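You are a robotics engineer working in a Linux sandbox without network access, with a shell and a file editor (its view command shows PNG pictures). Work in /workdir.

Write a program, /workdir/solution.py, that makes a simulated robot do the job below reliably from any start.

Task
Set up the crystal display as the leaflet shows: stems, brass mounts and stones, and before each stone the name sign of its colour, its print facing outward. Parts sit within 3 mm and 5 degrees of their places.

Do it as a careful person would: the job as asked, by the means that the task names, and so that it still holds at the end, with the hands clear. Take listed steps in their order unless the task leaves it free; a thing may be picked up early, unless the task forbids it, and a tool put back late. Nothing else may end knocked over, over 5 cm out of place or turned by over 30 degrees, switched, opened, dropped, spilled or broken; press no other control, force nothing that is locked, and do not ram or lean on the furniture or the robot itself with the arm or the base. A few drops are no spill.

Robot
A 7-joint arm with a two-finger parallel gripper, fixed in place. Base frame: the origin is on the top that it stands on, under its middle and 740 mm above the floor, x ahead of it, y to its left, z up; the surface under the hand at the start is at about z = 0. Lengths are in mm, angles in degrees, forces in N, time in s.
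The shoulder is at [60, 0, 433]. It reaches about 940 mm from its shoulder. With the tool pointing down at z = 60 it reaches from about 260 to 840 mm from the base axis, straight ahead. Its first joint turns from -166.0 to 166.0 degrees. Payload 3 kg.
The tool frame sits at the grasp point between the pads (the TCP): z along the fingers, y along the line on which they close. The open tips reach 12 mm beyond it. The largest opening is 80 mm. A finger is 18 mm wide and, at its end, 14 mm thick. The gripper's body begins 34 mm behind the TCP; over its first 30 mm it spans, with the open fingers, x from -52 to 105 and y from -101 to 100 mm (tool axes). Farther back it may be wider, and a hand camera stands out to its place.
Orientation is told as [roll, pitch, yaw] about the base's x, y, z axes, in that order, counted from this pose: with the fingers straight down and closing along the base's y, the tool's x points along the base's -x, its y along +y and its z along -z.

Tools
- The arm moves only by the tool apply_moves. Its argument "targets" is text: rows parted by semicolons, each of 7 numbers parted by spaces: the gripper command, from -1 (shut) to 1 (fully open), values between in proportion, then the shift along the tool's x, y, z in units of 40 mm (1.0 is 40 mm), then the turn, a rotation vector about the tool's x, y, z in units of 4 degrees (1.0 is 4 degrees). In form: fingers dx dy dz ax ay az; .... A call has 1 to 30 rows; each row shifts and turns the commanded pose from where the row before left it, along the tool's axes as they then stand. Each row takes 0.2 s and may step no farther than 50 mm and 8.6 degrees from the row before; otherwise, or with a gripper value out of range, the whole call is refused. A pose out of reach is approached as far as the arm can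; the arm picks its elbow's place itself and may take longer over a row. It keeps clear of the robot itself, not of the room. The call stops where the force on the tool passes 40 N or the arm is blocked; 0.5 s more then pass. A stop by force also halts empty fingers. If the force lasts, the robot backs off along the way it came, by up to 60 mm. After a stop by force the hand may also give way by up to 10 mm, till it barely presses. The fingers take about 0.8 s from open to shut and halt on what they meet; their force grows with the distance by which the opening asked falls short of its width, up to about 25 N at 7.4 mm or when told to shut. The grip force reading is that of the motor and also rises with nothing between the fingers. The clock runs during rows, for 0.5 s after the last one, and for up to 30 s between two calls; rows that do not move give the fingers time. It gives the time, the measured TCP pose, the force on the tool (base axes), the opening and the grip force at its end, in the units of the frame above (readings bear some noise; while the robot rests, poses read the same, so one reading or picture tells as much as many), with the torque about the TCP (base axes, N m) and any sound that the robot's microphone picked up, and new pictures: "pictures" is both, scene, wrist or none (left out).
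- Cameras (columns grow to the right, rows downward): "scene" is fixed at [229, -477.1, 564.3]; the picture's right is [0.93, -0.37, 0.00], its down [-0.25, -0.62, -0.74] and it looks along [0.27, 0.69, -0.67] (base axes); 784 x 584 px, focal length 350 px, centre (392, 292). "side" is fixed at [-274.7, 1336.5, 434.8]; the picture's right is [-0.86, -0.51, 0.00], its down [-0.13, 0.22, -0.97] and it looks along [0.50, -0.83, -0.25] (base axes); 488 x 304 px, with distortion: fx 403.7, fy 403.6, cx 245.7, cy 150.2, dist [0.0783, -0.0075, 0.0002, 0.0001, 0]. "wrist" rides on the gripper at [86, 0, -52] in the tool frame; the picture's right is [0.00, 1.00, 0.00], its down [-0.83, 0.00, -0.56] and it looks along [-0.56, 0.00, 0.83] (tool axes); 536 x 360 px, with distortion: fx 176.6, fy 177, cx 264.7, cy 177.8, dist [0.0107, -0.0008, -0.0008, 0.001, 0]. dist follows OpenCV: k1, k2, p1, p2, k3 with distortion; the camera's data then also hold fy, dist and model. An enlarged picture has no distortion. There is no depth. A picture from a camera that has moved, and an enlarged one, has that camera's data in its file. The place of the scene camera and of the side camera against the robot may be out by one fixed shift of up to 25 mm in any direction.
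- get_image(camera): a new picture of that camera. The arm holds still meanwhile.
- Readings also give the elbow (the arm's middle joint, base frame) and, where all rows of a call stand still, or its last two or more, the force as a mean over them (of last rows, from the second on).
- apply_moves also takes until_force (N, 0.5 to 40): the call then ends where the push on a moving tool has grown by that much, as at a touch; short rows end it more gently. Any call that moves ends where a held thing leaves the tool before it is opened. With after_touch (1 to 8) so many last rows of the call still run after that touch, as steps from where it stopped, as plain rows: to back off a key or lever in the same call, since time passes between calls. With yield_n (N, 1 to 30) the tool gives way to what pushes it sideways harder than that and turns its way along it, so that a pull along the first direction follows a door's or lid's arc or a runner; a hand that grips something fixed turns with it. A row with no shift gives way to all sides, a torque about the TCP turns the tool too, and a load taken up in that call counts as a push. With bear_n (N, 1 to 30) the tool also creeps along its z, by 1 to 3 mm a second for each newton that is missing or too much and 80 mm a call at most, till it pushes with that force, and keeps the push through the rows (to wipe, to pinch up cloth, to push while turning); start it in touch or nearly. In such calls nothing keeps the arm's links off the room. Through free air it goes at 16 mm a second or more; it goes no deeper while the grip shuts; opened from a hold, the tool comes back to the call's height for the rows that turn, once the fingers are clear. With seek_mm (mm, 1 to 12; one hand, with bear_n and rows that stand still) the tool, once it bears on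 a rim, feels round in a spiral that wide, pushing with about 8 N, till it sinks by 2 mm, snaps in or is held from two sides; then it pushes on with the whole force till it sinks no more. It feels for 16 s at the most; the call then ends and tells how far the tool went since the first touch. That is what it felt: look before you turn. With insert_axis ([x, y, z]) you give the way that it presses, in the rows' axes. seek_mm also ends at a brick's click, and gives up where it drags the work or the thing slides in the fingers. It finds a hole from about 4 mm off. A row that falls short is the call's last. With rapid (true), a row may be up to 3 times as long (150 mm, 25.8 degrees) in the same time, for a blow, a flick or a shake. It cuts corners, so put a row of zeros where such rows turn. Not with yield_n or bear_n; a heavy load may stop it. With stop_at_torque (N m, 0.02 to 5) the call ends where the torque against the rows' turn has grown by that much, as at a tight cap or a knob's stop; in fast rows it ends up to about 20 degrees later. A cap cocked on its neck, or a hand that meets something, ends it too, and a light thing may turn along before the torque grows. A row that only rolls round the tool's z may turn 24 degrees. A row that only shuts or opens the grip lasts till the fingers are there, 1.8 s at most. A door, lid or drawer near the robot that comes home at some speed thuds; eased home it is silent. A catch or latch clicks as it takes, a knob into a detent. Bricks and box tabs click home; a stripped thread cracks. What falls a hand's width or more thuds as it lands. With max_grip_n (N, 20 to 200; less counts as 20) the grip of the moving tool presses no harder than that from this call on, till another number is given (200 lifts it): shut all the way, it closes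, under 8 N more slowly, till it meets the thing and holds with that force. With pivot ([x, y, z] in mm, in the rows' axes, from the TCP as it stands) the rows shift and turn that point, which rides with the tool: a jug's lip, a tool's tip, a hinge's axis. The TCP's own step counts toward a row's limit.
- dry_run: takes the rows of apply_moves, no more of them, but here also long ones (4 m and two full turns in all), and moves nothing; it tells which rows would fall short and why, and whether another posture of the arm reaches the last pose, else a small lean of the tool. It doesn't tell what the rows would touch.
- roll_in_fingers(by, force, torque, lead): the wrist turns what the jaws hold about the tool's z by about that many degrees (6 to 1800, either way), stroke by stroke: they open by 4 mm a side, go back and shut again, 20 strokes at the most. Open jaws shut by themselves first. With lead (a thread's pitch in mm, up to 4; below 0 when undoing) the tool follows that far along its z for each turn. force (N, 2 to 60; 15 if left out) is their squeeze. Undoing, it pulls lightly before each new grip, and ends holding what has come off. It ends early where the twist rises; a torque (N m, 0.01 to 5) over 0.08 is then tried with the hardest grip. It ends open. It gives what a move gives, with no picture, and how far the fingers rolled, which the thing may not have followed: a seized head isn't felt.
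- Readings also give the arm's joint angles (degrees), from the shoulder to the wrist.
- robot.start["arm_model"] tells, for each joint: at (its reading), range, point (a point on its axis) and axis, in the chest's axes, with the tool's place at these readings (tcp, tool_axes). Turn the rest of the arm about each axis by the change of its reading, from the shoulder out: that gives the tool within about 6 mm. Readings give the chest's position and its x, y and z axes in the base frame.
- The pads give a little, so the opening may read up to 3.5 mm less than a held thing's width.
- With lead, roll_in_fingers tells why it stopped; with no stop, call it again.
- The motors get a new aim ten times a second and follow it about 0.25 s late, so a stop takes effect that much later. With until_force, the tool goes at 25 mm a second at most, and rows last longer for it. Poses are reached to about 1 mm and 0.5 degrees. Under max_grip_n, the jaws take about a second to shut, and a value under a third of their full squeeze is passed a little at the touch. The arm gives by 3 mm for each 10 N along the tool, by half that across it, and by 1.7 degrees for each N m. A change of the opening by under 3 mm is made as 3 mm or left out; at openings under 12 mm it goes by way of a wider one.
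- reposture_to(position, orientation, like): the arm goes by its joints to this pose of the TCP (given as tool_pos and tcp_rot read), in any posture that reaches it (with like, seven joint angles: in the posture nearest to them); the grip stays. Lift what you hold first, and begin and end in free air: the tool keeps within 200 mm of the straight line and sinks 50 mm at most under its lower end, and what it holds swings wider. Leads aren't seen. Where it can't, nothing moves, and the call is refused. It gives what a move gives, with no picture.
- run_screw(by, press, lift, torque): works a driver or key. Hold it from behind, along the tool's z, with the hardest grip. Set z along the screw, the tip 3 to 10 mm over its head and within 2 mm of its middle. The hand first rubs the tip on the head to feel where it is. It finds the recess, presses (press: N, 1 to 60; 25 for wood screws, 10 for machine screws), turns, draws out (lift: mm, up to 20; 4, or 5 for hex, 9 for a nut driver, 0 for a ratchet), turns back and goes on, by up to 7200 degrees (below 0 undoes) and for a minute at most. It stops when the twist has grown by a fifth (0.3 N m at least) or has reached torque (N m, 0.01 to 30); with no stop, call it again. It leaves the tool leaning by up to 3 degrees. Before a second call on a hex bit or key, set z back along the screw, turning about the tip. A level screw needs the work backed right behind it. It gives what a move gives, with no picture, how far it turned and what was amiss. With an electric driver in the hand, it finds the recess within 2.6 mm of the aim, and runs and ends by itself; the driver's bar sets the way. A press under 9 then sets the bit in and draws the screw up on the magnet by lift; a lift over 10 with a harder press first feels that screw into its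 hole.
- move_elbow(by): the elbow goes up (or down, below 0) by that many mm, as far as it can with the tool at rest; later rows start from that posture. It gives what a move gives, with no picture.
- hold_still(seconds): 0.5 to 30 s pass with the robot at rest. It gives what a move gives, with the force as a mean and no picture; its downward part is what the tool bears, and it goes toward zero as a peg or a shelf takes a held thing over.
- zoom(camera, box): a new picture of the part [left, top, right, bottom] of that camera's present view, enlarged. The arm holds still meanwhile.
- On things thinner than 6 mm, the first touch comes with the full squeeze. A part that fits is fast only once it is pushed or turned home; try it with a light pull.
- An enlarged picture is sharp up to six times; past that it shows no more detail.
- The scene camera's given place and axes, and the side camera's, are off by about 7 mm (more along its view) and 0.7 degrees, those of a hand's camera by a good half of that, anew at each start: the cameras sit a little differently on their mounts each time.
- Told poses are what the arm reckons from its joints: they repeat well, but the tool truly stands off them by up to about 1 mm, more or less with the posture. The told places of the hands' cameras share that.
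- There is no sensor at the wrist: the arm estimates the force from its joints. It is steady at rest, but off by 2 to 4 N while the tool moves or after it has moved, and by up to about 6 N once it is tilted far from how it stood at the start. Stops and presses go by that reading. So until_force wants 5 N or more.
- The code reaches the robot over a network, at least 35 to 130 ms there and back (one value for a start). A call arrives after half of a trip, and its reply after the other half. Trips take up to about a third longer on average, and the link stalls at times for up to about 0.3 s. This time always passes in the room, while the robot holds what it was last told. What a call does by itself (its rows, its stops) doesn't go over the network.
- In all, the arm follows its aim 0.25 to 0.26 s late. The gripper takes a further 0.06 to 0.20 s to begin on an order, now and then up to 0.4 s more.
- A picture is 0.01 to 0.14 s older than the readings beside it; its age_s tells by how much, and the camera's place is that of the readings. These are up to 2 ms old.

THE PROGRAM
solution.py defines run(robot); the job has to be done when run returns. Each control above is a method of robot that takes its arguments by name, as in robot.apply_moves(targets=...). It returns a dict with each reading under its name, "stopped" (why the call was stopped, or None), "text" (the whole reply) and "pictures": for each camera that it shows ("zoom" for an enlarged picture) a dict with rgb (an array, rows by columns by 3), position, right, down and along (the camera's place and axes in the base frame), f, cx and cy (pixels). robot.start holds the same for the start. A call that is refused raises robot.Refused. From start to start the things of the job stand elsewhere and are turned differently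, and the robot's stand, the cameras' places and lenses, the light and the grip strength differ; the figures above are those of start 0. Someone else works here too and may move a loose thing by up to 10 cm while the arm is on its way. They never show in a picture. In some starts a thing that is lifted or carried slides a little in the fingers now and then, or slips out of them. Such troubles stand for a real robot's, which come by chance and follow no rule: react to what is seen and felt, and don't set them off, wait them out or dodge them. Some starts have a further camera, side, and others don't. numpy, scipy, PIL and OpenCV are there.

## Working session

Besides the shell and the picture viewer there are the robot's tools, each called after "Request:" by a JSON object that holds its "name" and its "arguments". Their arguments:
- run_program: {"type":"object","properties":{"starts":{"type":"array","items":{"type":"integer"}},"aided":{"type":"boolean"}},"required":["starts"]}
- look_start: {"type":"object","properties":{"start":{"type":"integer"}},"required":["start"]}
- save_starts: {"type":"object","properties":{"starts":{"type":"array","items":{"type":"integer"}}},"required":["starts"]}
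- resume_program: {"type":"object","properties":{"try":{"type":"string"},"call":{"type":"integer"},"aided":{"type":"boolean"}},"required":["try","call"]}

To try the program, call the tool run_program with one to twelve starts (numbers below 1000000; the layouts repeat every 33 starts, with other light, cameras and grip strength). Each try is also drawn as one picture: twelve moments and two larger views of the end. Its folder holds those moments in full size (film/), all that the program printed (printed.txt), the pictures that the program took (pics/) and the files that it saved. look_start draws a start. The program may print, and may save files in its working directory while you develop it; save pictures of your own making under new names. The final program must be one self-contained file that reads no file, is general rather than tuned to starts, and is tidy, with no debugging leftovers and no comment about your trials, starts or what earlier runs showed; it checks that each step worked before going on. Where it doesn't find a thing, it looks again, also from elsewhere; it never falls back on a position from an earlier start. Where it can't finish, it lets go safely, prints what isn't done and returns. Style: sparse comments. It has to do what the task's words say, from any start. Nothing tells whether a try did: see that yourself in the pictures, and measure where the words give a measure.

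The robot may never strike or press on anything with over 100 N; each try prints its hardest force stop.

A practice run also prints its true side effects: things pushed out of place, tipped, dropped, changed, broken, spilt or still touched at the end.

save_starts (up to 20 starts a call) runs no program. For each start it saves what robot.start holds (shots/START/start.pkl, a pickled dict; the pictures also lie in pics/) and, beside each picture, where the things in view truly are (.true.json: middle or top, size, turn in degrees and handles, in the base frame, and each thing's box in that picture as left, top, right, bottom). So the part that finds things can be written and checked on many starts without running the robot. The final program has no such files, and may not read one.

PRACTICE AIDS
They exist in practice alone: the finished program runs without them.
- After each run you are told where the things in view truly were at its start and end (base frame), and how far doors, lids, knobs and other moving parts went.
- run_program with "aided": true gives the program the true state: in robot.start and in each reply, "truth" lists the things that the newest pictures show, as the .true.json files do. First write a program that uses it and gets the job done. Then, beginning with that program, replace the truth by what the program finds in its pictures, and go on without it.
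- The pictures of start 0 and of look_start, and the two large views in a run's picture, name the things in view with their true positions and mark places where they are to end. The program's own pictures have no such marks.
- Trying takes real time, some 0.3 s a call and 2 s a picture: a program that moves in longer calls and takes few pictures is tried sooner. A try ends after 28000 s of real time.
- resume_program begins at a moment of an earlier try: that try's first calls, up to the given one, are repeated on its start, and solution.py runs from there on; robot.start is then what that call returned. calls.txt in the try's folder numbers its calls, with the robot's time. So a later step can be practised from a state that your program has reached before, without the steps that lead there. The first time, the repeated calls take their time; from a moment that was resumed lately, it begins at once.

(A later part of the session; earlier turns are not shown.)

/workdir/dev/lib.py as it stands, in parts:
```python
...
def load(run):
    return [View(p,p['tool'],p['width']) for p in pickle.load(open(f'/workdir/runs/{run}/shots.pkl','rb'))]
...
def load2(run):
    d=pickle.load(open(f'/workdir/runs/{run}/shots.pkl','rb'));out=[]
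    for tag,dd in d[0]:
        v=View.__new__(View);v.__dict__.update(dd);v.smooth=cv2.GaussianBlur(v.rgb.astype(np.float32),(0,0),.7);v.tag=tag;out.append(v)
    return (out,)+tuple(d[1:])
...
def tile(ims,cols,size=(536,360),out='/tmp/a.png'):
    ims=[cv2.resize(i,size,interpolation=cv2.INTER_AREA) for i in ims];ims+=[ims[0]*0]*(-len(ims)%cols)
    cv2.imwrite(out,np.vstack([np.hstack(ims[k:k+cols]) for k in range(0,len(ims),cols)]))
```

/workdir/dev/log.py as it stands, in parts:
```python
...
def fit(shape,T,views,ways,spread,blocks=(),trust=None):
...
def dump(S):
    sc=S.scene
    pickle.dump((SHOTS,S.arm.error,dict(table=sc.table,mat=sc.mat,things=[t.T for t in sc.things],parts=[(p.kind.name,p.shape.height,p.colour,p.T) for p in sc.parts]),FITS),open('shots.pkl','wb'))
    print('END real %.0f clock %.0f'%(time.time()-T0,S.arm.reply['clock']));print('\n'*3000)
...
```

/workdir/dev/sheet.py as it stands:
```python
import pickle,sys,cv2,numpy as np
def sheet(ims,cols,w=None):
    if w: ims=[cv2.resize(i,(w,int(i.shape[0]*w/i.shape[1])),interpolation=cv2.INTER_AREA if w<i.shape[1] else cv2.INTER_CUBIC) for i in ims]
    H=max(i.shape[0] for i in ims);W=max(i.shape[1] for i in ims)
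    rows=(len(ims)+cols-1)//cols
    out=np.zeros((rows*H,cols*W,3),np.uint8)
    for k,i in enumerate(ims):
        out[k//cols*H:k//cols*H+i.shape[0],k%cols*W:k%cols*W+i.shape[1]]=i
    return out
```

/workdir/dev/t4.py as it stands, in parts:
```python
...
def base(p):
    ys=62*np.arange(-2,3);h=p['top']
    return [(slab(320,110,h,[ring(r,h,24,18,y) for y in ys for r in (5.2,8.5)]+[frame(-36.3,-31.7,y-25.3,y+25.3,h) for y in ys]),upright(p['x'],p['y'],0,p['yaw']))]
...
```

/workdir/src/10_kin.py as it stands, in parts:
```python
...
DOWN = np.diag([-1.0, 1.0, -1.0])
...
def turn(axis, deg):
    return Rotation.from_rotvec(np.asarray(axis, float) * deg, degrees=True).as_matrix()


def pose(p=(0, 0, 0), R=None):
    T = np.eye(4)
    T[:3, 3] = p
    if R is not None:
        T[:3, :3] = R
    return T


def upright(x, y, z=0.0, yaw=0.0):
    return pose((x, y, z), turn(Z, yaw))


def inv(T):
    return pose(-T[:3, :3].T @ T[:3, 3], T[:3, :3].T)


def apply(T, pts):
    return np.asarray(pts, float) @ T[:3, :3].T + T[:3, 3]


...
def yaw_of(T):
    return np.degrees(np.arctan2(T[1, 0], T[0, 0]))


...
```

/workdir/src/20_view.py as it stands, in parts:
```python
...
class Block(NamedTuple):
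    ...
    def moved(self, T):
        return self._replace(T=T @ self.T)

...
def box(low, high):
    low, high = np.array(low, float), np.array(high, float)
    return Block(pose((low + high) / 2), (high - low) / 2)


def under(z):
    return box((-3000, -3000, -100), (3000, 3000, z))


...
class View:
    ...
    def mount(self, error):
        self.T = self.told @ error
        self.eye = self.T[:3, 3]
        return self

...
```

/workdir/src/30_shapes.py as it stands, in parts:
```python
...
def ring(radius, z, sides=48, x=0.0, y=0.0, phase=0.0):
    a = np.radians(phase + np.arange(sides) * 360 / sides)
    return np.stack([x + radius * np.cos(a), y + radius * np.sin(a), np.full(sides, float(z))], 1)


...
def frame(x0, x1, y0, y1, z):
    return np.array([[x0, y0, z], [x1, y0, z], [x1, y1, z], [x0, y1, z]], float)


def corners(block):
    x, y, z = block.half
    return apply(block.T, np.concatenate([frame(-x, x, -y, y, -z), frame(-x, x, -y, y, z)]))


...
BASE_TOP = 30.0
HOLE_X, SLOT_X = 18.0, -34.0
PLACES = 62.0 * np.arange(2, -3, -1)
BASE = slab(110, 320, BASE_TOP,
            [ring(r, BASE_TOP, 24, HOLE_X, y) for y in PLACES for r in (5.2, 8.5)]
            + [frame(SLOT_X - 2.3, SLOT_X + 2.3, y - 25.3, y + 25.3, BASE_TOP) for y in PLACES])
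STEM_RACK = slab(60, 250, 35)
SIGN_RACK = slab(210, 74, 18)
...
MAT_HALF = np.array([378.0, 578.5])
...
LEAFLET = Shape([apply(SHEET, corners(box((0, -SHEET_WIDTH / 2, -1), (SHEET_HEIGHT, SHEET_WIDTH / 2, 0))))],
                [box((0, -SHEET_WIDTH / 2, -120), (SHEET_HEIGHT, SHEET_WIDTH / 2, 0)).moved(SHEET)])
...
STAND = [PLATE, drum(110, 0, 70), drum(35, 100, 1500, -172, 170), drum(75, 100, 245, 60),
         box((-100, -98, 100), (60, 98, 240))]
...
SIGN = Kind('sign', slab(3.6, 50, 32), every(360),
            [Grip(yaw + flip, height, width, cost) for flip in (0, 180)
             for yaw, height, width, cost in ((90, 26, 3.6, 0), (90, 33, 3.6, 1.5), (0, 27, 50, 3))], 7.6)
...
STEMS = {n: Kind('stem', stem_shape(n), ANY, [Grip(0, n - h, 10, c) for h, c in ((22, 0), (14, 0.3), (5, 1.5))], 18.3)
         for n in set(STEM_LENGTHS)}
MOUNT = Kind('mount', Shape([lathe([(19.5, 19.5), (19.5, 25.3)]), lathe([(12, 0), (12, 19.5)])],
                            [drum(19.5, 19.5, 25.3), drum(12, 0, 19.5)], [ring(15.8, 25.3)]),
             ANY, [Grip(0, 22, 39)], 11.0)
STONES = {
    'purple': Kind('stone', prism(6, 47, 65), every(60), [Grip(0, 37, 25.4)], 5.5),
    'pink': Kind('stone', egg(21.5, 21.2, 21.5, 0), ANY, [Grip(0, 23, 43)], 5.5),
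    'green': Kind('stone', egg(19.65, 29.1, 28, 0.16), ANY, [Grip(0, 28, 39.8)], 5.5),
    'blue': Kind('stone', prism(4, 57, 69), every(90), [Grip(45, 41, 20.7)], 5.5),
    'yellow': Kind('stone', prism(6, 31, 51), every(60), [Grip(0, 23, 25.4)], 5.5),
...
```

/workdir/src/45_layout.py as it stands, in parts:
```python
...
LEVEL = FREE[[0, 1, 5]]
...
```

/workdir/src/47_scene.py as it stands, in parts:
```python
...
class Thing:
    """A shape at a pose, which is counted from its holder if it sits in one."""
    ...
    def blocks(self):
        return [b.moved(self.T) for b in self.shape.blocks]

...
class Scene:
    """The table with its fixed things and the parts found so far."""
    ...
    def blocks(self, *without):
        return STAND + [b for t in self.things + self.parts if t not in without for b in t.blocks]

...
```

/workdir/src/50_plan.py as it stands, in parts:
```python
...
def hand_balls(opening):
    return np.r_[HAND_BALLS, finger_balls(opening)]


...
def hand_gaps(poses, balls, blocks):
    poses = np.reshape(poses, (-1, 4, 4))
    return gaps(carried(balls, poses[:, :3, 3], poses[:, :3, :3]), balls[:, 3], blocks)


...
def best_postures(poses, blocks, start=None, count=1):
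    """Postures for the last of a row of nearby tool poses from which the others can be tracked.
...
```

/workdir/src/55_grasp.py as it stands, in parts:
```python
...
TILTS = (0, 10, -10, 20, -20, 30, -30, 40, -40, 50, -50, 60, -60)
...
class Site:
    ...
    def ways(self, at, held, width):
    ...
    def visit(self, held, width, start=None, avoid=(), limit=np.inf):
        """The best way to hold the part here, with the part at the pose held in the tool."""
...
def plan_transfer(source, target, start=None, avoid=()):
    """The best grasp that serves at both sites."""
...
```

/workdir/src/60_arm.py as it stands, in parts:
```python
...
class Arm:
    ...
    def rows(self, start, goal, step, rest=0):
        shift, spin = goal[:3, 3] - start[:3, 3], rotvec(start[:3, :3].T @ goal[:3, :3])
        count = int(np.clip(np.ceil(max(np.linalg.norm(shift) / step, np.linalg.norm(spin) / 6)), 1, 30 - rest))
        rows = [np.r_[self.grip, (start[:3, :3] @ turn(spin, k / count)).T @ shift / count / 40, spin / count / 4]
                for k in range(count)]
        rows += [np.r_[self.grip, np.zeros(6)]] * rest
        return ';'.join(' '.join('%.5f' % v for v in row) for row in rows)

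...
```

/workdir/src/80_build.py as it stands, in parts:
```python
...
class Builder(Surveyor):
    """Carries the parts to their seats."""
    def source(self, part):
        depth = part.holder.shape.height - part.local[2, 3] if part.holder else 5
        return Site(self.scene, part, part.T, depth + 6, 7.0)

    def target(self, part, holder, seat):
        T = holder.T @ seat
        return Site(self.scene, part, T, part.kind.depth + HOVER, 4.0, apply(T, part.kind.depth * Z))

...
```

Request:
{"name": "run_program", "arguments": {"starts": [0,1,2,19]}}

```text
start 0: the program ran to its end; ended at 94 s after 58 calls; force stops 0; side effects: none; picture: runs/015_start0/film.png
truly, at the start (base frame, mm): short brass stem middle [435.0, 438.0, 42.0], turned -89.0 degrees; brass mount middle [207.0, 419.0, 13.0], turned -126.0 degrees; purple amethyst stone middle [151.0, -256.0, 33.0], turned -136.0 degrees; purple name sign middle [317.0, -65.0, 28.0], turned -95.0 degrees; medium brass stem middle [434.0, 538.0, 57.0], turned -89.0 degrees; brass mount middle [310.0, 667.0, 13.0], turned -10.0 degrees; pink rose quartz stone middle [445.0, -210.0, 22.0], turned -93.0 degrees; pink name sign middle [396.0, -73.0, 28.0], turned -95.0 degrees; long brass stem middle [434.0, 588.0, 72.0], turned -89.0 degrees; brass mount middle [164.0, 537.0, 13.0], turned -126.0 degrees; green malachite stone middle [405.0, -331.0, 29.0], turned 68.0 degrees; green name sign middle [237.0, -58.0, 28.0], turned -95.0 degrees; medium brass stem middle [436.0, 388.0, 57.0], turned -89.0 degrees; brass mount middle [531.0, 617.0, 13.0], turned -121.0 degrees; blue lapis stone middle [244.0, -230.0, 35.0], turned 173.0 degrees; blue name sign middle [357.0, -69.0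, 28.0], turned -95.0 degrees
truly, at the end (base frame, mm): short brass stem middle [435.0, 438.0, 42.0], turned -89.0 degrees; brass mount middle [207.0, 419.0, 13.0], turned -126.0 degrees; purple amethyst stone middle [151.0, -256.0, 33.0], turned -136.0 degrees; purple name sign middle [317.0, -65.0, 28.0], turned -95.0 degrees; medium brass stem middle [434.0, 538.0, 57.0], turned -89.0 degrees; brass mount middle [310.0, 667.0, 13.0], turned -10.0 degrees; pink rose quartz stone middle [445.0, -210.0, 22.0], turned -93.0 degrees; pink name sign middle [396.0, -73.0, 28.0], turned -95.0 degrees; long brass stem middle [434.0, 588.0, 72.0], turned -89.0 degrees; brass mount middle [164.0, 537.0, 13.0], turned -126.0 degrees; green malachite stone middle [405.0, -331.0, 29.0], turned 68.0 degrees; green name sign middle [237.0, -58.0, 28.0], turned -95.0 degrees; medium brass stem middle [436.0, 388.0, 57.0], turned -89.0 degrees; brass mount middle [531.0, 617.0, 13.0], turned -121.0 degrees; blue lapis stone middle [244.0, -230.0, 35.0], turned 173.0 degrees; blue name sign middle [357.0, -69.0, 28.0], turned -95.0 degrees

start 1: the program ran to its end; ended at 91 s after 56 calls; force stops 0; side effects: none; picture: runs/015_start1/film.png
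truly, at the start (base frame, mm): short brass stem middle [390.0, 338.0, 42.0], turned -92.0 degrees; brass mount middle [426.0, 205.0, 13.0], turned 81.0 degrees; purple amethyst stone middle [305.0, -324.0, 33.0], turned -155.0 degrees; purple name sign middle [338.0, -152.0, 28.0], turned -95.0 degrees; medium brass stem middle [394.0, 438.0, 57.0], turned -92.0 degrees; brass mount middle [150.0, 281.0, 13.0], turned -98.0 degrees; pink rose quartz stone middle [423.0, -284.0, 22.0], turned 6.0 degrees; pink name sign middle [417.0, -158.0, 28.0], turned -95.0 degrees; long brass stem middle [395.0, 488.0, 72.0], turned -92.0 degrees; brass mount middle [561.0, 493.0, 13.0], turned -93.0 degrees; green malachite stone middle [144.0, -254.0, 29.0], turned 168.0 degrees; green name sign middle [258.0, -145.0, 28.0], turned -95.0 degrees; medium brass stem middle [388.0, 288.0, 57.0], turned -92.0 degrees; brass mount middle [394.0, 144.0, 13.0], turned 86.0 degrees; blue lapis stone middle [198.0, -378.0, 35.0], turned 132.0 degrees; blue name sign middle [377.0, -155.0, 28.0], turned -95.0 degrees
truly, at the end (base frame, mm): short brass stem middle [390.0, 338.0, 42.0], turned -92.0 degrees; brass mount middle [426.0, 205.0, 13.0], turned 81.0 degrees; purple amethyst stone middle [305.0, -324.0, 33.0], turned -155.0 degrees; purple name sign middle [338.0, -152.0, 28.0], turned -95.0 degrees; medium brass stem middle [394.0, 438.0, 57.0], turned -92.0 degrees; brass mount middle [150.0, 281.0, 13.0], turned -98.0 degrees; pink rose quartz stone middle [423.0, -284.0, 22.0], turned 6.0 degrees; pink name sign middle [417.0, -158.0, 28.0], turned -95.0 degrees; long brass stem middle [395.0, 488.0, 72.0], turned -92.0 degrees; brass mount middle [561.0, 493.0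, 13.0], turned -93.0 degrees; green malachite stone middle [144.0, -254.0, 29.0], turned 168.0 degrees; green name sign middle [258.0, -145.0, 28.0], turned -95.0 degrees; medium brass stem middle [388.0, 288.0, 57.0], turned -92.0 degrees; brass mount middle [394.0, 144.0, 13.0], turned 86.0 degrees; blue lapis stone middle [198.0, -378.0, 35.0], turned 132.0 degrees; blue name sign middle [377.0, -155.0, 28.0], turned -95.0 degrees

start 2: the program ran to its end; ended at 82 s after 52 calls; force stops 0; side effects: none; picture: runs/015_start2/film.png
truly, at the start (base frame, mm): short brass stem middle [316.0, 264.0, 42.0], turned -43.0 degrees; brass mount middle [483.0, 82.0, 13.0], turned -18.0 degrees; purple amethyst stone middle [849.0, -290.0, 33.0], turned -75.0 degrees; purple name sign middle [605.0, -203.0, 28.0], turned -55.0 degrees; medium brass stem middle [244.0, 332.0, 57.0], turned -43.0 degrees; brass mount middle [262.0, -17.0, 13.0], turned -83.0 degrees; pink rose quartz stone middle [630.0, -355.0, 22.0], turned 109.0 degrees; pink name sign middle [670.0, -157.0, 28.0], turned -55.0 degrees; long brass stem middle [207.0, 366.0, 72.0], turned -43.0 degrees; brass mount middle [124.0, 300.0, 13.0], turned 141.0 degrees; green malachite stone middle [850.0, -164.0, 29.0], turned -111.0 degrees; green name sign middle [539.0, -249.0, 28.0], turned -55.0 degrees; medium brass stem middle [353.0, 229.0, 57.0], turned -43.0 degrees; brass mount middle [456.0, 358.0, 13.0], turned 89.0 degrees; blue lapis stone middle [709.0, -251.0, 35.0], turned -28.0 degrees; blue name sign middle [637.0, -180.0, 28.0], turned -55.0 degrees
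truly, at the end (base frame, mm): short brass stem middle [316.0, 264.0, 42.0], turned -43.0 degrees; brass mount middle [483.0, 82.0, 13.0], turned -18.0 degrees; purple amethyst stone middle [849.0, -290.0, 33.0], turned -75.0 degrees; purple name sign middle [605.0, -203.0, 28.0], turned -55.0 degrees; medium brass stem middle [244.0, 332.0, 57.0], turned -43.0 degrees; brass mount middle [262.0, -17.0, 13.0], turned -83.0 degrees; pink rose quartz stone middle [630.0, -355.0, 22.0], turned 109.0 degrees; pink name sign middle [670.0, -157.0, 28.0], turned -55.0 degrees; long brass stem middle [207.0, 366.0, 72.0], turned -43.0 degrees; brass mount middle [124.0, 300.0, 13.0], turned 141.0 degrees; green malachite stone middle [850.0, -164.0, 29.0], turned -111.0 degrees; green name sign middle [539.0, -249.0, 28.0], turned -55.0 degrees; medium brass stem middle [353.0, 229.0, 57.0], turned -43.0 degrees; brass mount middle [456.0, 358.0, 13.0], turned 89.0 degrees; blue lapis stone middle [709.0, -251.0, 35.0], turned -28.0 degrees; blue name sign middle [637.0, -180.0, 28.0], turned -55.0 degrees

start 19: the program ran to its end; ended at 97 s after 60 calls; force stops 0; side effects: none; picture: runs/015_start19/film.png
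truly, at the start (base frame, mm): short brass stem middle [265.0, 315.0, 42.0], turned -45.0 degrees; brass mount middle [185.0, 530.0, 13.0], turned 60.0 degrees; purple amethyst stone middle [678.0, -166.0, 33.0], turned 52.0 degrees; purple name sign middle [571.0, -65.0, 28.0], turned -46.0 degrees; medium brass stem middle [194.0, 385.0, 57.0], turned -45.0 degrees; brass mount middle [170.0, 184.0, 13.0], turned -18.0 degrees; pink rose quartz stone middle [432.0, -213.0, 22.0], turned 22.0 degrees; pink name sign middle [628.0, -9.0, 28.0], turned -46.0 degrees; long brass stem middle [159.0, 421.0, 72.0], turned -45.0 degrees; brass mount middle [65.0, 391.0, 13.0], turned -75.0 degrees; green malachite stone middle [323.0, -199.0, 29.0], turned 130.0 degrees; green name sign middle [514.0, -121.0, 28.0], turned -46.0 degrees; medium brass stem middle [301.0, 279.0, 57.0], turned -45.0 degrees; brass mount middle [415.0, 497.0, 13.0], turned 30.0 degrees; blue lapis stone middle [612.0, -243.0, 35.0], turned 39.0 degrees; blue name sign middle [599.0, -37.0, 28.0], turned -46.0 degrees
truly, at the end (base frame, mm): short brass stem middle [265.0, 315.0, 42.0], turned -45.0 degrees; brass mount middle [185.0, 530.0, 13.0], turned 60.0 degrees; purple amethyst stone middle [678.0, -166.0, 33.0], turned 52.0 degrees; purple name sign middle [571.0, -65.0, 28.0], turned -46.0 degrees; medium brass stem middle [194.0, 385.0, 57.0], turned -45.0 degrees; brass mount middle [170.0, 184.0, 13.0], turned -18.0 degrees; pink rose quartz stone middle [432.0, -213.0, 22.0], turned 22.0 degrees; pink name sign middle [628.0, -9.0, 28.0], turned -46.0 degrees; long brass stem middle [159.0, 421.0, 72.0], turned -45.0 degrees; brass mount middle [65.0, 391.0, 13.0], turned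 -75.0 degrees; green malachite stone middle [323.0, -199.0, 29.0], turned 130.0 degrees; green name sign middle [514.0, -121.0, 28.0], turned -46.0 degrees; medium brass stem middle [301.0, 279.0, 57.0], turned -45.0 degrees; brass mount middle [415.0, 497.0, 13.0], turned 30.0 degrees; blue lapis stone middle [612.0, -243.0, 35.0], turned 39.0 degrees; blue name sign middle [599.0, -37.0, 28.0], turned -46.0 degrees
```

```bash
cd /workdir/dev && python chk.py 015; grep -h -E 'REFUSED|hop' ../runs/015*/printed.txt | cut -c1-200
```

```text
015_start0 20 worst 2.5 []  [['find_table', '?', 'score', '0.37']] ['[] views 7 21'] ['real 74 clock 94'] []
015_start1 20 worst 2.2 []  [['find_table', '?', 'score', '0.54']] ['[] views 7 23'] ['real 72 clock 91'] []
015_start19 20 worst 1.8 []  [] ['[] views 8 22'] ['real 75 clock 97'] []
015_start2 20 worst 1.8 []  [] ['[] views 8 22'] ['real 69 clock 82'] []
   hop True [-28.  -0.  29.   1.  -2.   0.   3.] None
   hop True [-10.   0.  10.  -0.   1.  -0.  -1.] None
```

```bash
cd /workdir/dev && cat >> lib.py <<'E'
DESIGN=[('purple',60),('pink',90),('green',120),('blue',90),('yellow',60)]
def world(st):
    sc=pickle.load(open('/workdir/dev/worlds.pkl','rb'))[st];S=Scene.__new__(Scene);S.table=sc['table'];S.mat=sc['mat']
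    S.things=[Thing(s,T) for s,T in zip((LEAFLET,BASE,STEM_RACK,SIGN_RACK),sc['things'])];S.leaflet,S.base,S.stem_rack,S.sign_rack=S.things;S.parts=[]
    S.room=[under(0),box((MAT_HALF[0]+12,-2000,0),(2000,2000,2000)).moved(S.table)];S.low=under(66)
    for k,h,c,T in sc['parts']:
        kind={'sign':SIGN,'mount':MOUNT,'stem':STEMS.get(int(h)),'stone':STONES.get(c)}[k];hold={'sign':S.sign_rack,'stem':S.stem_rack}.get(k)
        t=Thing(kind.shape,T,kind,c,hold);t.T=T;S.parts.append(t)
    return S
E
cat > mkworlds.py <<'E'
from lib import *
W={}
for r in sorted(glob.glob('/workdir/runs/01[0125]_*')):
    d=pickle.load(open(r+'/shots.pkl','rb'));st=int(r.split('start')[1])
    if len(d[2]['parts'])==20:
        V,err,sc,F=load2(r.split('/')[-1]);V=[v for v in V[:7]]
        for v in V: v.mount(err)
        sc['things'][0]=fit(LEAFLET,sc['things'][0],V,LEVEL,(8,8,2),STAND).T
        W[st]=sc
pickle.dump(W,open('/workdir/dev/worlds.pkl','wb'));print(sorted(W))
E
python mkworlds.py
cat > t15.py <<'E'
from lib import *
def go(st):
    S=world(st);B=Builder.__new__(Builder);B.scene=S;out=[];t0=time.time()
    def do(part,holder,seat):
        p=plan_transfer(B.source(part),B.target(part,holder,seat))
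        out.append('%4.1f%s'%(p.cost,'e' if p.grip.width==50 else ' ') if p else ' --  ')
        part.holder=holder;part.local=seat;part.done=1
        return part
    find=lambda kind,c=None:next(p for p in S.parts if p.kind is kind and p.colour==c and not getattr(p,'done',0))
    for k in range(5): do(find(SIGN,DESIGN[k][0]),S.base,pose((SLOT_X,PLACES[k],BASE_TOP-SIGN.depth)))
    out.append('|');top={}
    for k in (2,1,3,0,4): top[k]=do(find(STEMS[DESIGN[k][1]]),S.base,pose((HOLE_X,PLACES[k],BASE_TOP-18.3)))
    out.append('|')
    for k in (0,4,1,3,2): top[k]=do(find(MOUNT),top[k],pose((0,0,DESIGN[k][1]-MOUNT.depth)))
    out.append('|')
    for k in (0,4,1,3,2): do(find(STONES[DESIGN[k][0]],DESIGN[k][0]),top[k],pose((0,0,25.3-5.5)))
    print('%2d'%st,''.join(out),'%.0fs'%(time.time()-t0),S.base.T[:2,3].round(),'%.0f'%yaw_of(S.base.T),flush=True)
import multiprocessing as mp
with mp.Pool(2) as P: P.map(go,[int(a) for a in sys.argv[1:]] or range(20),1)
E
OMP_NUM_THREADS=1 OPENBLAS_NUM_THREADS=1 python t15.py | sort -n
```

```text
[0, 1, 2, 3, 4, 5, 6, 7, 8, 9, 10, 11, 12, 13, 14, 15, 16, 17, 18, 19]
 0  2.8  3.4  --   --   --  | 1.6  1.0  2.5  1.2  2.7 | 1.4  2.4  1.5  2.3  1.8 | 1.8  5.3  1.2  2.2  2.1  33s [281. 170.] 0
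 1  5.2e --   --   --   --  | 2.1  1.5  2.4  1.6  2.4 | 1.2  2.2  1.9  2.6  2.4 | 1.6  2.5  2.1  2.9  5.5  48s [280.  70.] 0
 2  2.3  1.4  1.0  1.0  0.8 | 0.9  1.2  1.0  1.6  1.3 | 3.9  0.9  1.3  1.9  1.3 | 4.5  1.4  1.3  0.9  3.0  11s [432. -36.] 45
 3  2.8  2.1  3.7  1.0  0.9 | 1.1  1.3  1.0  2.1  1.4 | 3.7  0.9  1.6  2.2  1.3 | 2.1  0.9  1.4  0.8  1.5  18s [396.  -1.] 45
 4  6.1e 4.5  --   --   --  | 1.6  1.5  2.5  1.2  2.7 | 1.2  3.4  1.1  2.2  1.6 | 1.2  3.3  1.2  2.3  2.9  31s [279. 170.] 0
 5  6.1e 2.6  1.6  1.1  0.9 | 1.0  1.8  1.0  2.6  1.3 | --   1.8  2.0  1.3  1.2 | 2.3  3.1  2.0  1.1  1.4  22s [ 280. -229.] -0
 6  3.4  2.7  1.8  1.3  0.9 | 1.2  1.9  1.1  2.4  1.3 | 4.7  0.9  1.7  --   1.4 | 2.2  1.0  2.4  1.0  1.3  19s [361.  35.] 45
 7  1.8  1.5  2.9  1.3  2.6 | 1.7  0.9  1.6  1.2  1.9 | 1.9  1.3  1.0  1.0  0.9 | 1.4  --   2.6  2.4  1.9  14s [459.  64.] -45
 8  5.6e --   --   --   --  | 2.0  1.5  2.4  1.5  2.3 | 1.4  2.3  1.7  2.7  2.2 | 1.4  --   2.1  3.1  4.7  44s [279.  70.] -0
 9  8.2e --   2.3  1.7  1.1 | 2.1  2.8  1.3  3.3  1.4 | 5.5  1.4  3.1  1.6  7.3 | 4.2  1.3  3.8  1.5  5.6  39s [ 229. -180.] -0
10  3.4  2.9  2.1  1.3  1.0 | 1.2  1.8  1.1  2.4  1.3 | 1.8  --   2.0  2.1  1.4 | 2.4  1.6  2.0  0.9  1.4  23s [361.  35.] 45
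11  2.8  2.1  1.3  1.0  0.9 | 1.1  1.3  1.0  2.1  1.3 | 1.7  1.6  1.4  1.1  1.5 | 2.1  1.1  1.6  0.8 12.0  15s [396.   0.] 45
12  2.3  1.4  1.1  1.0  1.1 | 0.9  1.3  1.1  1.6  1.4 | 3.7  1.1  1.5  --   1.0 | 1.8  0.7  8.5  0.8  1.0  10s [431. -35.] 45
13  3.0  1.7  --   --   --  | 1.2  1.0  1.7  1.2  2.5 | 1.0  6.3  0.9  1.5  1.4 | 0.9  2.9  5.0  1.2  1.4  16s [280. 270.] -0
14  4.0  1.9  --   3.7  --  | 1.3  1.0  2.1  1.2  2.5 | 0.9  1.7  2.4  1.7  1.4 | 0.9  2.2  1.3  3.2  1.4  18s [389.  -7.] -45
15  6.5e --   6.0  2.1  1.3 | 1.8  2.2  1.4  2.6  1.4 | 2.5  1.2  2.2  1.5  5.6 | 2.6  1.1  3.4  1.6  3.2  35s [ 279. -130.] -0
16  3.5  2.1  --   3.0  --  | 1.5  1.0  2.1  1.2  3.0 | 0.8  1.9  1.1  2.1  1.4 | 0.9  --   1.9  1.5  9.7  19s [389.  64.] -45
17  3.7  --   1.6  1.1  0.9 | 1.2  2.2  1.3  2.9  1.8 | 2.4  1.2  --   1.0  1.5 | 2.8  1.3  2.3  0.9  1.3  20s [361. -35.] 45
18  --   3.2  2.5  1.1  0.9 | 1.8  3.2  1.5  3.9  2.0 | 4.1  1.8  3.7  1.2  2.1 | 5.1  0.9  4.0  1.2  3.4  36s [ 181. -230.] -0
19  3.5  --   1.8  1.4  0.9 | 1.2  1.8  1.0  2.3  1.3 | 2.6  4.8  --   1.2  1.5 | 2.4  1.0  1.7  1.0  1.3  18s [361.  35.] 45
```

```bash
cd /workdir/dev && cat > t16.py <<'E'
from lib import *
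def go(st):
    S=world(st);B=Builder.__new__(Builder);B.scene=S;out=[]
    def sets(site):
        o=[]
        for gi,g in enumerate(site.kind.grips):
            f=[t for t in sorted(TILTS) if site.visit(inv(pose(g.height*Z,turn(Z,g.yaw)@turn(Y,t)@DOWN)),g.width)]
            if f: o.append('%d/%d:%d..%d'%(g.yaw,g.height,f[0],f[-1]))
        return ' '.join(o)
    def do(part,holder,seat):
        a,b=B.source(part),B.target(part,holder,seat);p=plan_transfer(a,b)
        if not p: out.append('%2d %s %s -> %s SRC %s | TGT %s'%(st,part,np.int32(part.T[:2,3]),np.int32(b.T[:2,3]),sets(a),sets(b)))
        part.holder=holder;part.local=seat;part.done=1
        return part
    find=lambda kind,c=None:next(p for p in S.parts if p.kind is kind and p.colour==c and not getattr(p,'done',0))
    for k in range(5): do(find(SIGN,DESIGN[k][0]),S.base,pose((SLOT_X,PLACES[k],BASE_TOP-SIGN.depth)))
    top={}
    for k in (2,1,3,0,4): top[k]=do(find(STEMS[DESIGN[k][1]]),S.base,pose((HOLE_X,PLACES[k],BASE_TOP-18.3)))
    for k in (0,4,1,3,2): top[k]=do(find(MOUNT),top[k],pose((0,0,DESIGN[k][1]-MOUNT.depth)))
    for k in (0,4,1,3,2): do(find(STONES[DESIGN[k][0]],DESIGN[k][0]),top[k],pose((0,0,25.3-5.5)))
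    return '\n'.join(out)
import multiprocessing as mp
with mp.Pool(2) as P: print('\n'.join(o for o in P.map(go,[int(a) for a in sys.argv[1:]] or range(20),1) if o))
E
OMP_NUM_THREADS=1 OPENBLAS_NUM_THREADS=1 python t16.py
```

```text
 0 green sign [237 -57] -> [246 170] SRC 0/27:20..50 180/27:-20..10 | TGT 
 0 blue sign [356 -68] -> [246 108] SRC 90/26:-40..60 90/33:-40..60 0/27:-20..40 270/26:-40..60 270/33:-40..60 180/27:-40..20 | TGT 
 0 yellow sign [277 -61] -> [246  46] SRC 90/26:-20..40 90/33:-20..40 0/27:0..50 270/26:-20..60 270/33:-30..60 180/27:-30..10 | TGT 
 1 pink sign [ 419 -157] -> [245 131] SRC 90/26:-10..60 90/33:-20..60 0/27:-20..40 270/26:-40..50 270/33:-40..50 180/27:-40..50 | TGT 
 1 green sign [ 259 -144] -> [245  69] SRC 90/26:-40..-30 90/33:-40..-30 0/27:10..40 270/26:30..60 270/33:30..60 180/27:-20..30 | TGT 
 1 blue sign [ 379 -154] -> [245   7] SRC 90/26:-40..60 90/33:-40..60 0/27:-30..50 270/26:-40..60 270/33:-40..60 180/27:-40..30 | TGT 
 1 yellow sign [ 299 -148] -> [246 -54] SRC 90/26:-10..40 90/33:-10..40 0/27:-30..50 270/26:-20..40 270/33:-30..40 180/27:-30..40 | TGT 
 4 green sign [179 -49] -> [245 169] SRC 0/27:40..50 | TGT 
 4 blue sign [299 -55] -> [245 107] SRC 90/26:0..40 90/33:0..40 0/27:-20..-10 270/26:-20..10 270/33:-30..20 180/27:10..20 | TGT 
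 4 yellow sign [219 -51] -> [245  45] SRC 0/27:30..50 180/27:-20..0 | TGT 
 5 mount [ 165 -123] -> [ 298 -104] SRC  | TGT 0/22:-60..60
 6 mount [175 165] -> [417   3] SRC  | TGT 0/22:-60..60
 7 yellow stone [176 -87] -> [384 -36] SRC  | TGT 0/23:-60..60
 8 pink sign [ 326 -214] -> [245 132] SRC 90/26:0..60 90/33:-10..60 0/27:-10..50 270/26:-30..30 270/33:-30..30 180/27:-40..10 | TGT 
 8 green sign [ 166 -216] -> [245  70] SRC 90/26:-40..10 90/33:-40..10 0/27:20..50 270/26:30..40 270/33:20..40 180/27:-20..-20 | TGT 
 8 blue sign [ 286 -215] -> [245   8] SRC 90/26:0..60 90/33:-10..60 0/27:-30..10 270/26:-30..30 270/33:-30..30 180/27:-10..30 | TGT 
 8 yellow sign [ 206 -215] -> [245 -53] SRC 90/26:-40..30 90/33:-40..30 0/27:-10..50 270/26:-30..50 270/33:-30..60 180/27:-30..10 | TGT 
 8 yellow stone [166 -91] -> [297 -54] SRC  | TGT 0/23:-60..60
 9 pink sign [ 343 -411] -> [ 195 -118] SRC 90/26:-40..60 90/33:-40..60 0/27:-20..50 270/26:-40..60 270/33:-40..60 180/27:-30..50 | TGT 
10 mount [206 194] -> [460 -39] SRC  | TGT 0/22:-60..60
12 mount [173 217] -> [487 -66] SRC  | TGT 0/22:-60..60
13 green sign [215  39] -> [245 270] SRC 0/27:30..50 180/27:-20..0 | TGT 90/26:-20..30 90/33:-20..30 270/26:-20..20 270/33:-20..20
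13 blue sign [326  -5] -> [245 208] SRC 90/26:-40..60 90/33:-40..60 0/27:-30..40 270/26:-40..50 270/33:-40..60 180/27:-40..30 | TGT 
13 yellow sign [252  24] -> [245 146] SRC 90/26:30..50 90/33:30..50 0/27:10..50 270/33:-30..-30 180/27:-30..10 | TGT 
14 green sign [ 161 -106] -> [364  16] SRC  | TGT 90/26:-30..30 90/33:-30..30 270/26:-20..50 270/33:-20..50
14 yellow sign [ 173 -144] -> [276 -70] SRC 90/26:50..50 90/33:50..60 0/27:30..50 | TGT 90/26:-30..30 90/33:-40..30 270/26:-20..30 270/33:-20..40
15 pink sign [ 398 -394] -> [245 -68] SRC 90/26:0..60 90/33:-10..60 0/27:-20..40 270/26:-40..0 270/33:-40..10 180/27:0..50 | TGT 
16 green sign [188 -51] -> [364  87] SRC  | TGT 90/26:-30..30 90/33:-30..30 270/26:-20..50 270/33:-20..50
16 yellow sign [215 -80] -> [276   0] SRC 0/27:40..40 | TGT 90/26:-20..30 90/33:-20..30 270/26:-20..20 270/33:-20..20
16 yellow stone [ 167 -152] -> [313 -36] SRC  | TGT 0/23:-60..60
17 pink sign [613 -96] -> [292 -15] SRC 0/27:-20..30 180/27:10..50 | TGT 90/26:-30..30 90/33:-30..30 270/26:-20..50 270/33:-30..50
17 mount [180 138] -> [329  21] SRC  | TGT 0/22:-60..60
18 purple sign [ 207 -459] -> [ 146 -105] SRC 90/26:-10..40 90/33:-10..40 0/27:-30..20 270/26:-20..50 270/33:-30..50 180/27:-20..30 | TGT 
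19 pink sign [627  -8] -> [292  55] SRC 0/27:-20..20 270/26:60..60 270/33:60..60 180/27:10..50 | TGT 90/26:-30..30 90/33:-30..30 270/26:-20..50 270/33:-30..50
19 mount [171 184] -> [329  91] SRC  | TGT 0/22:-60..60
```

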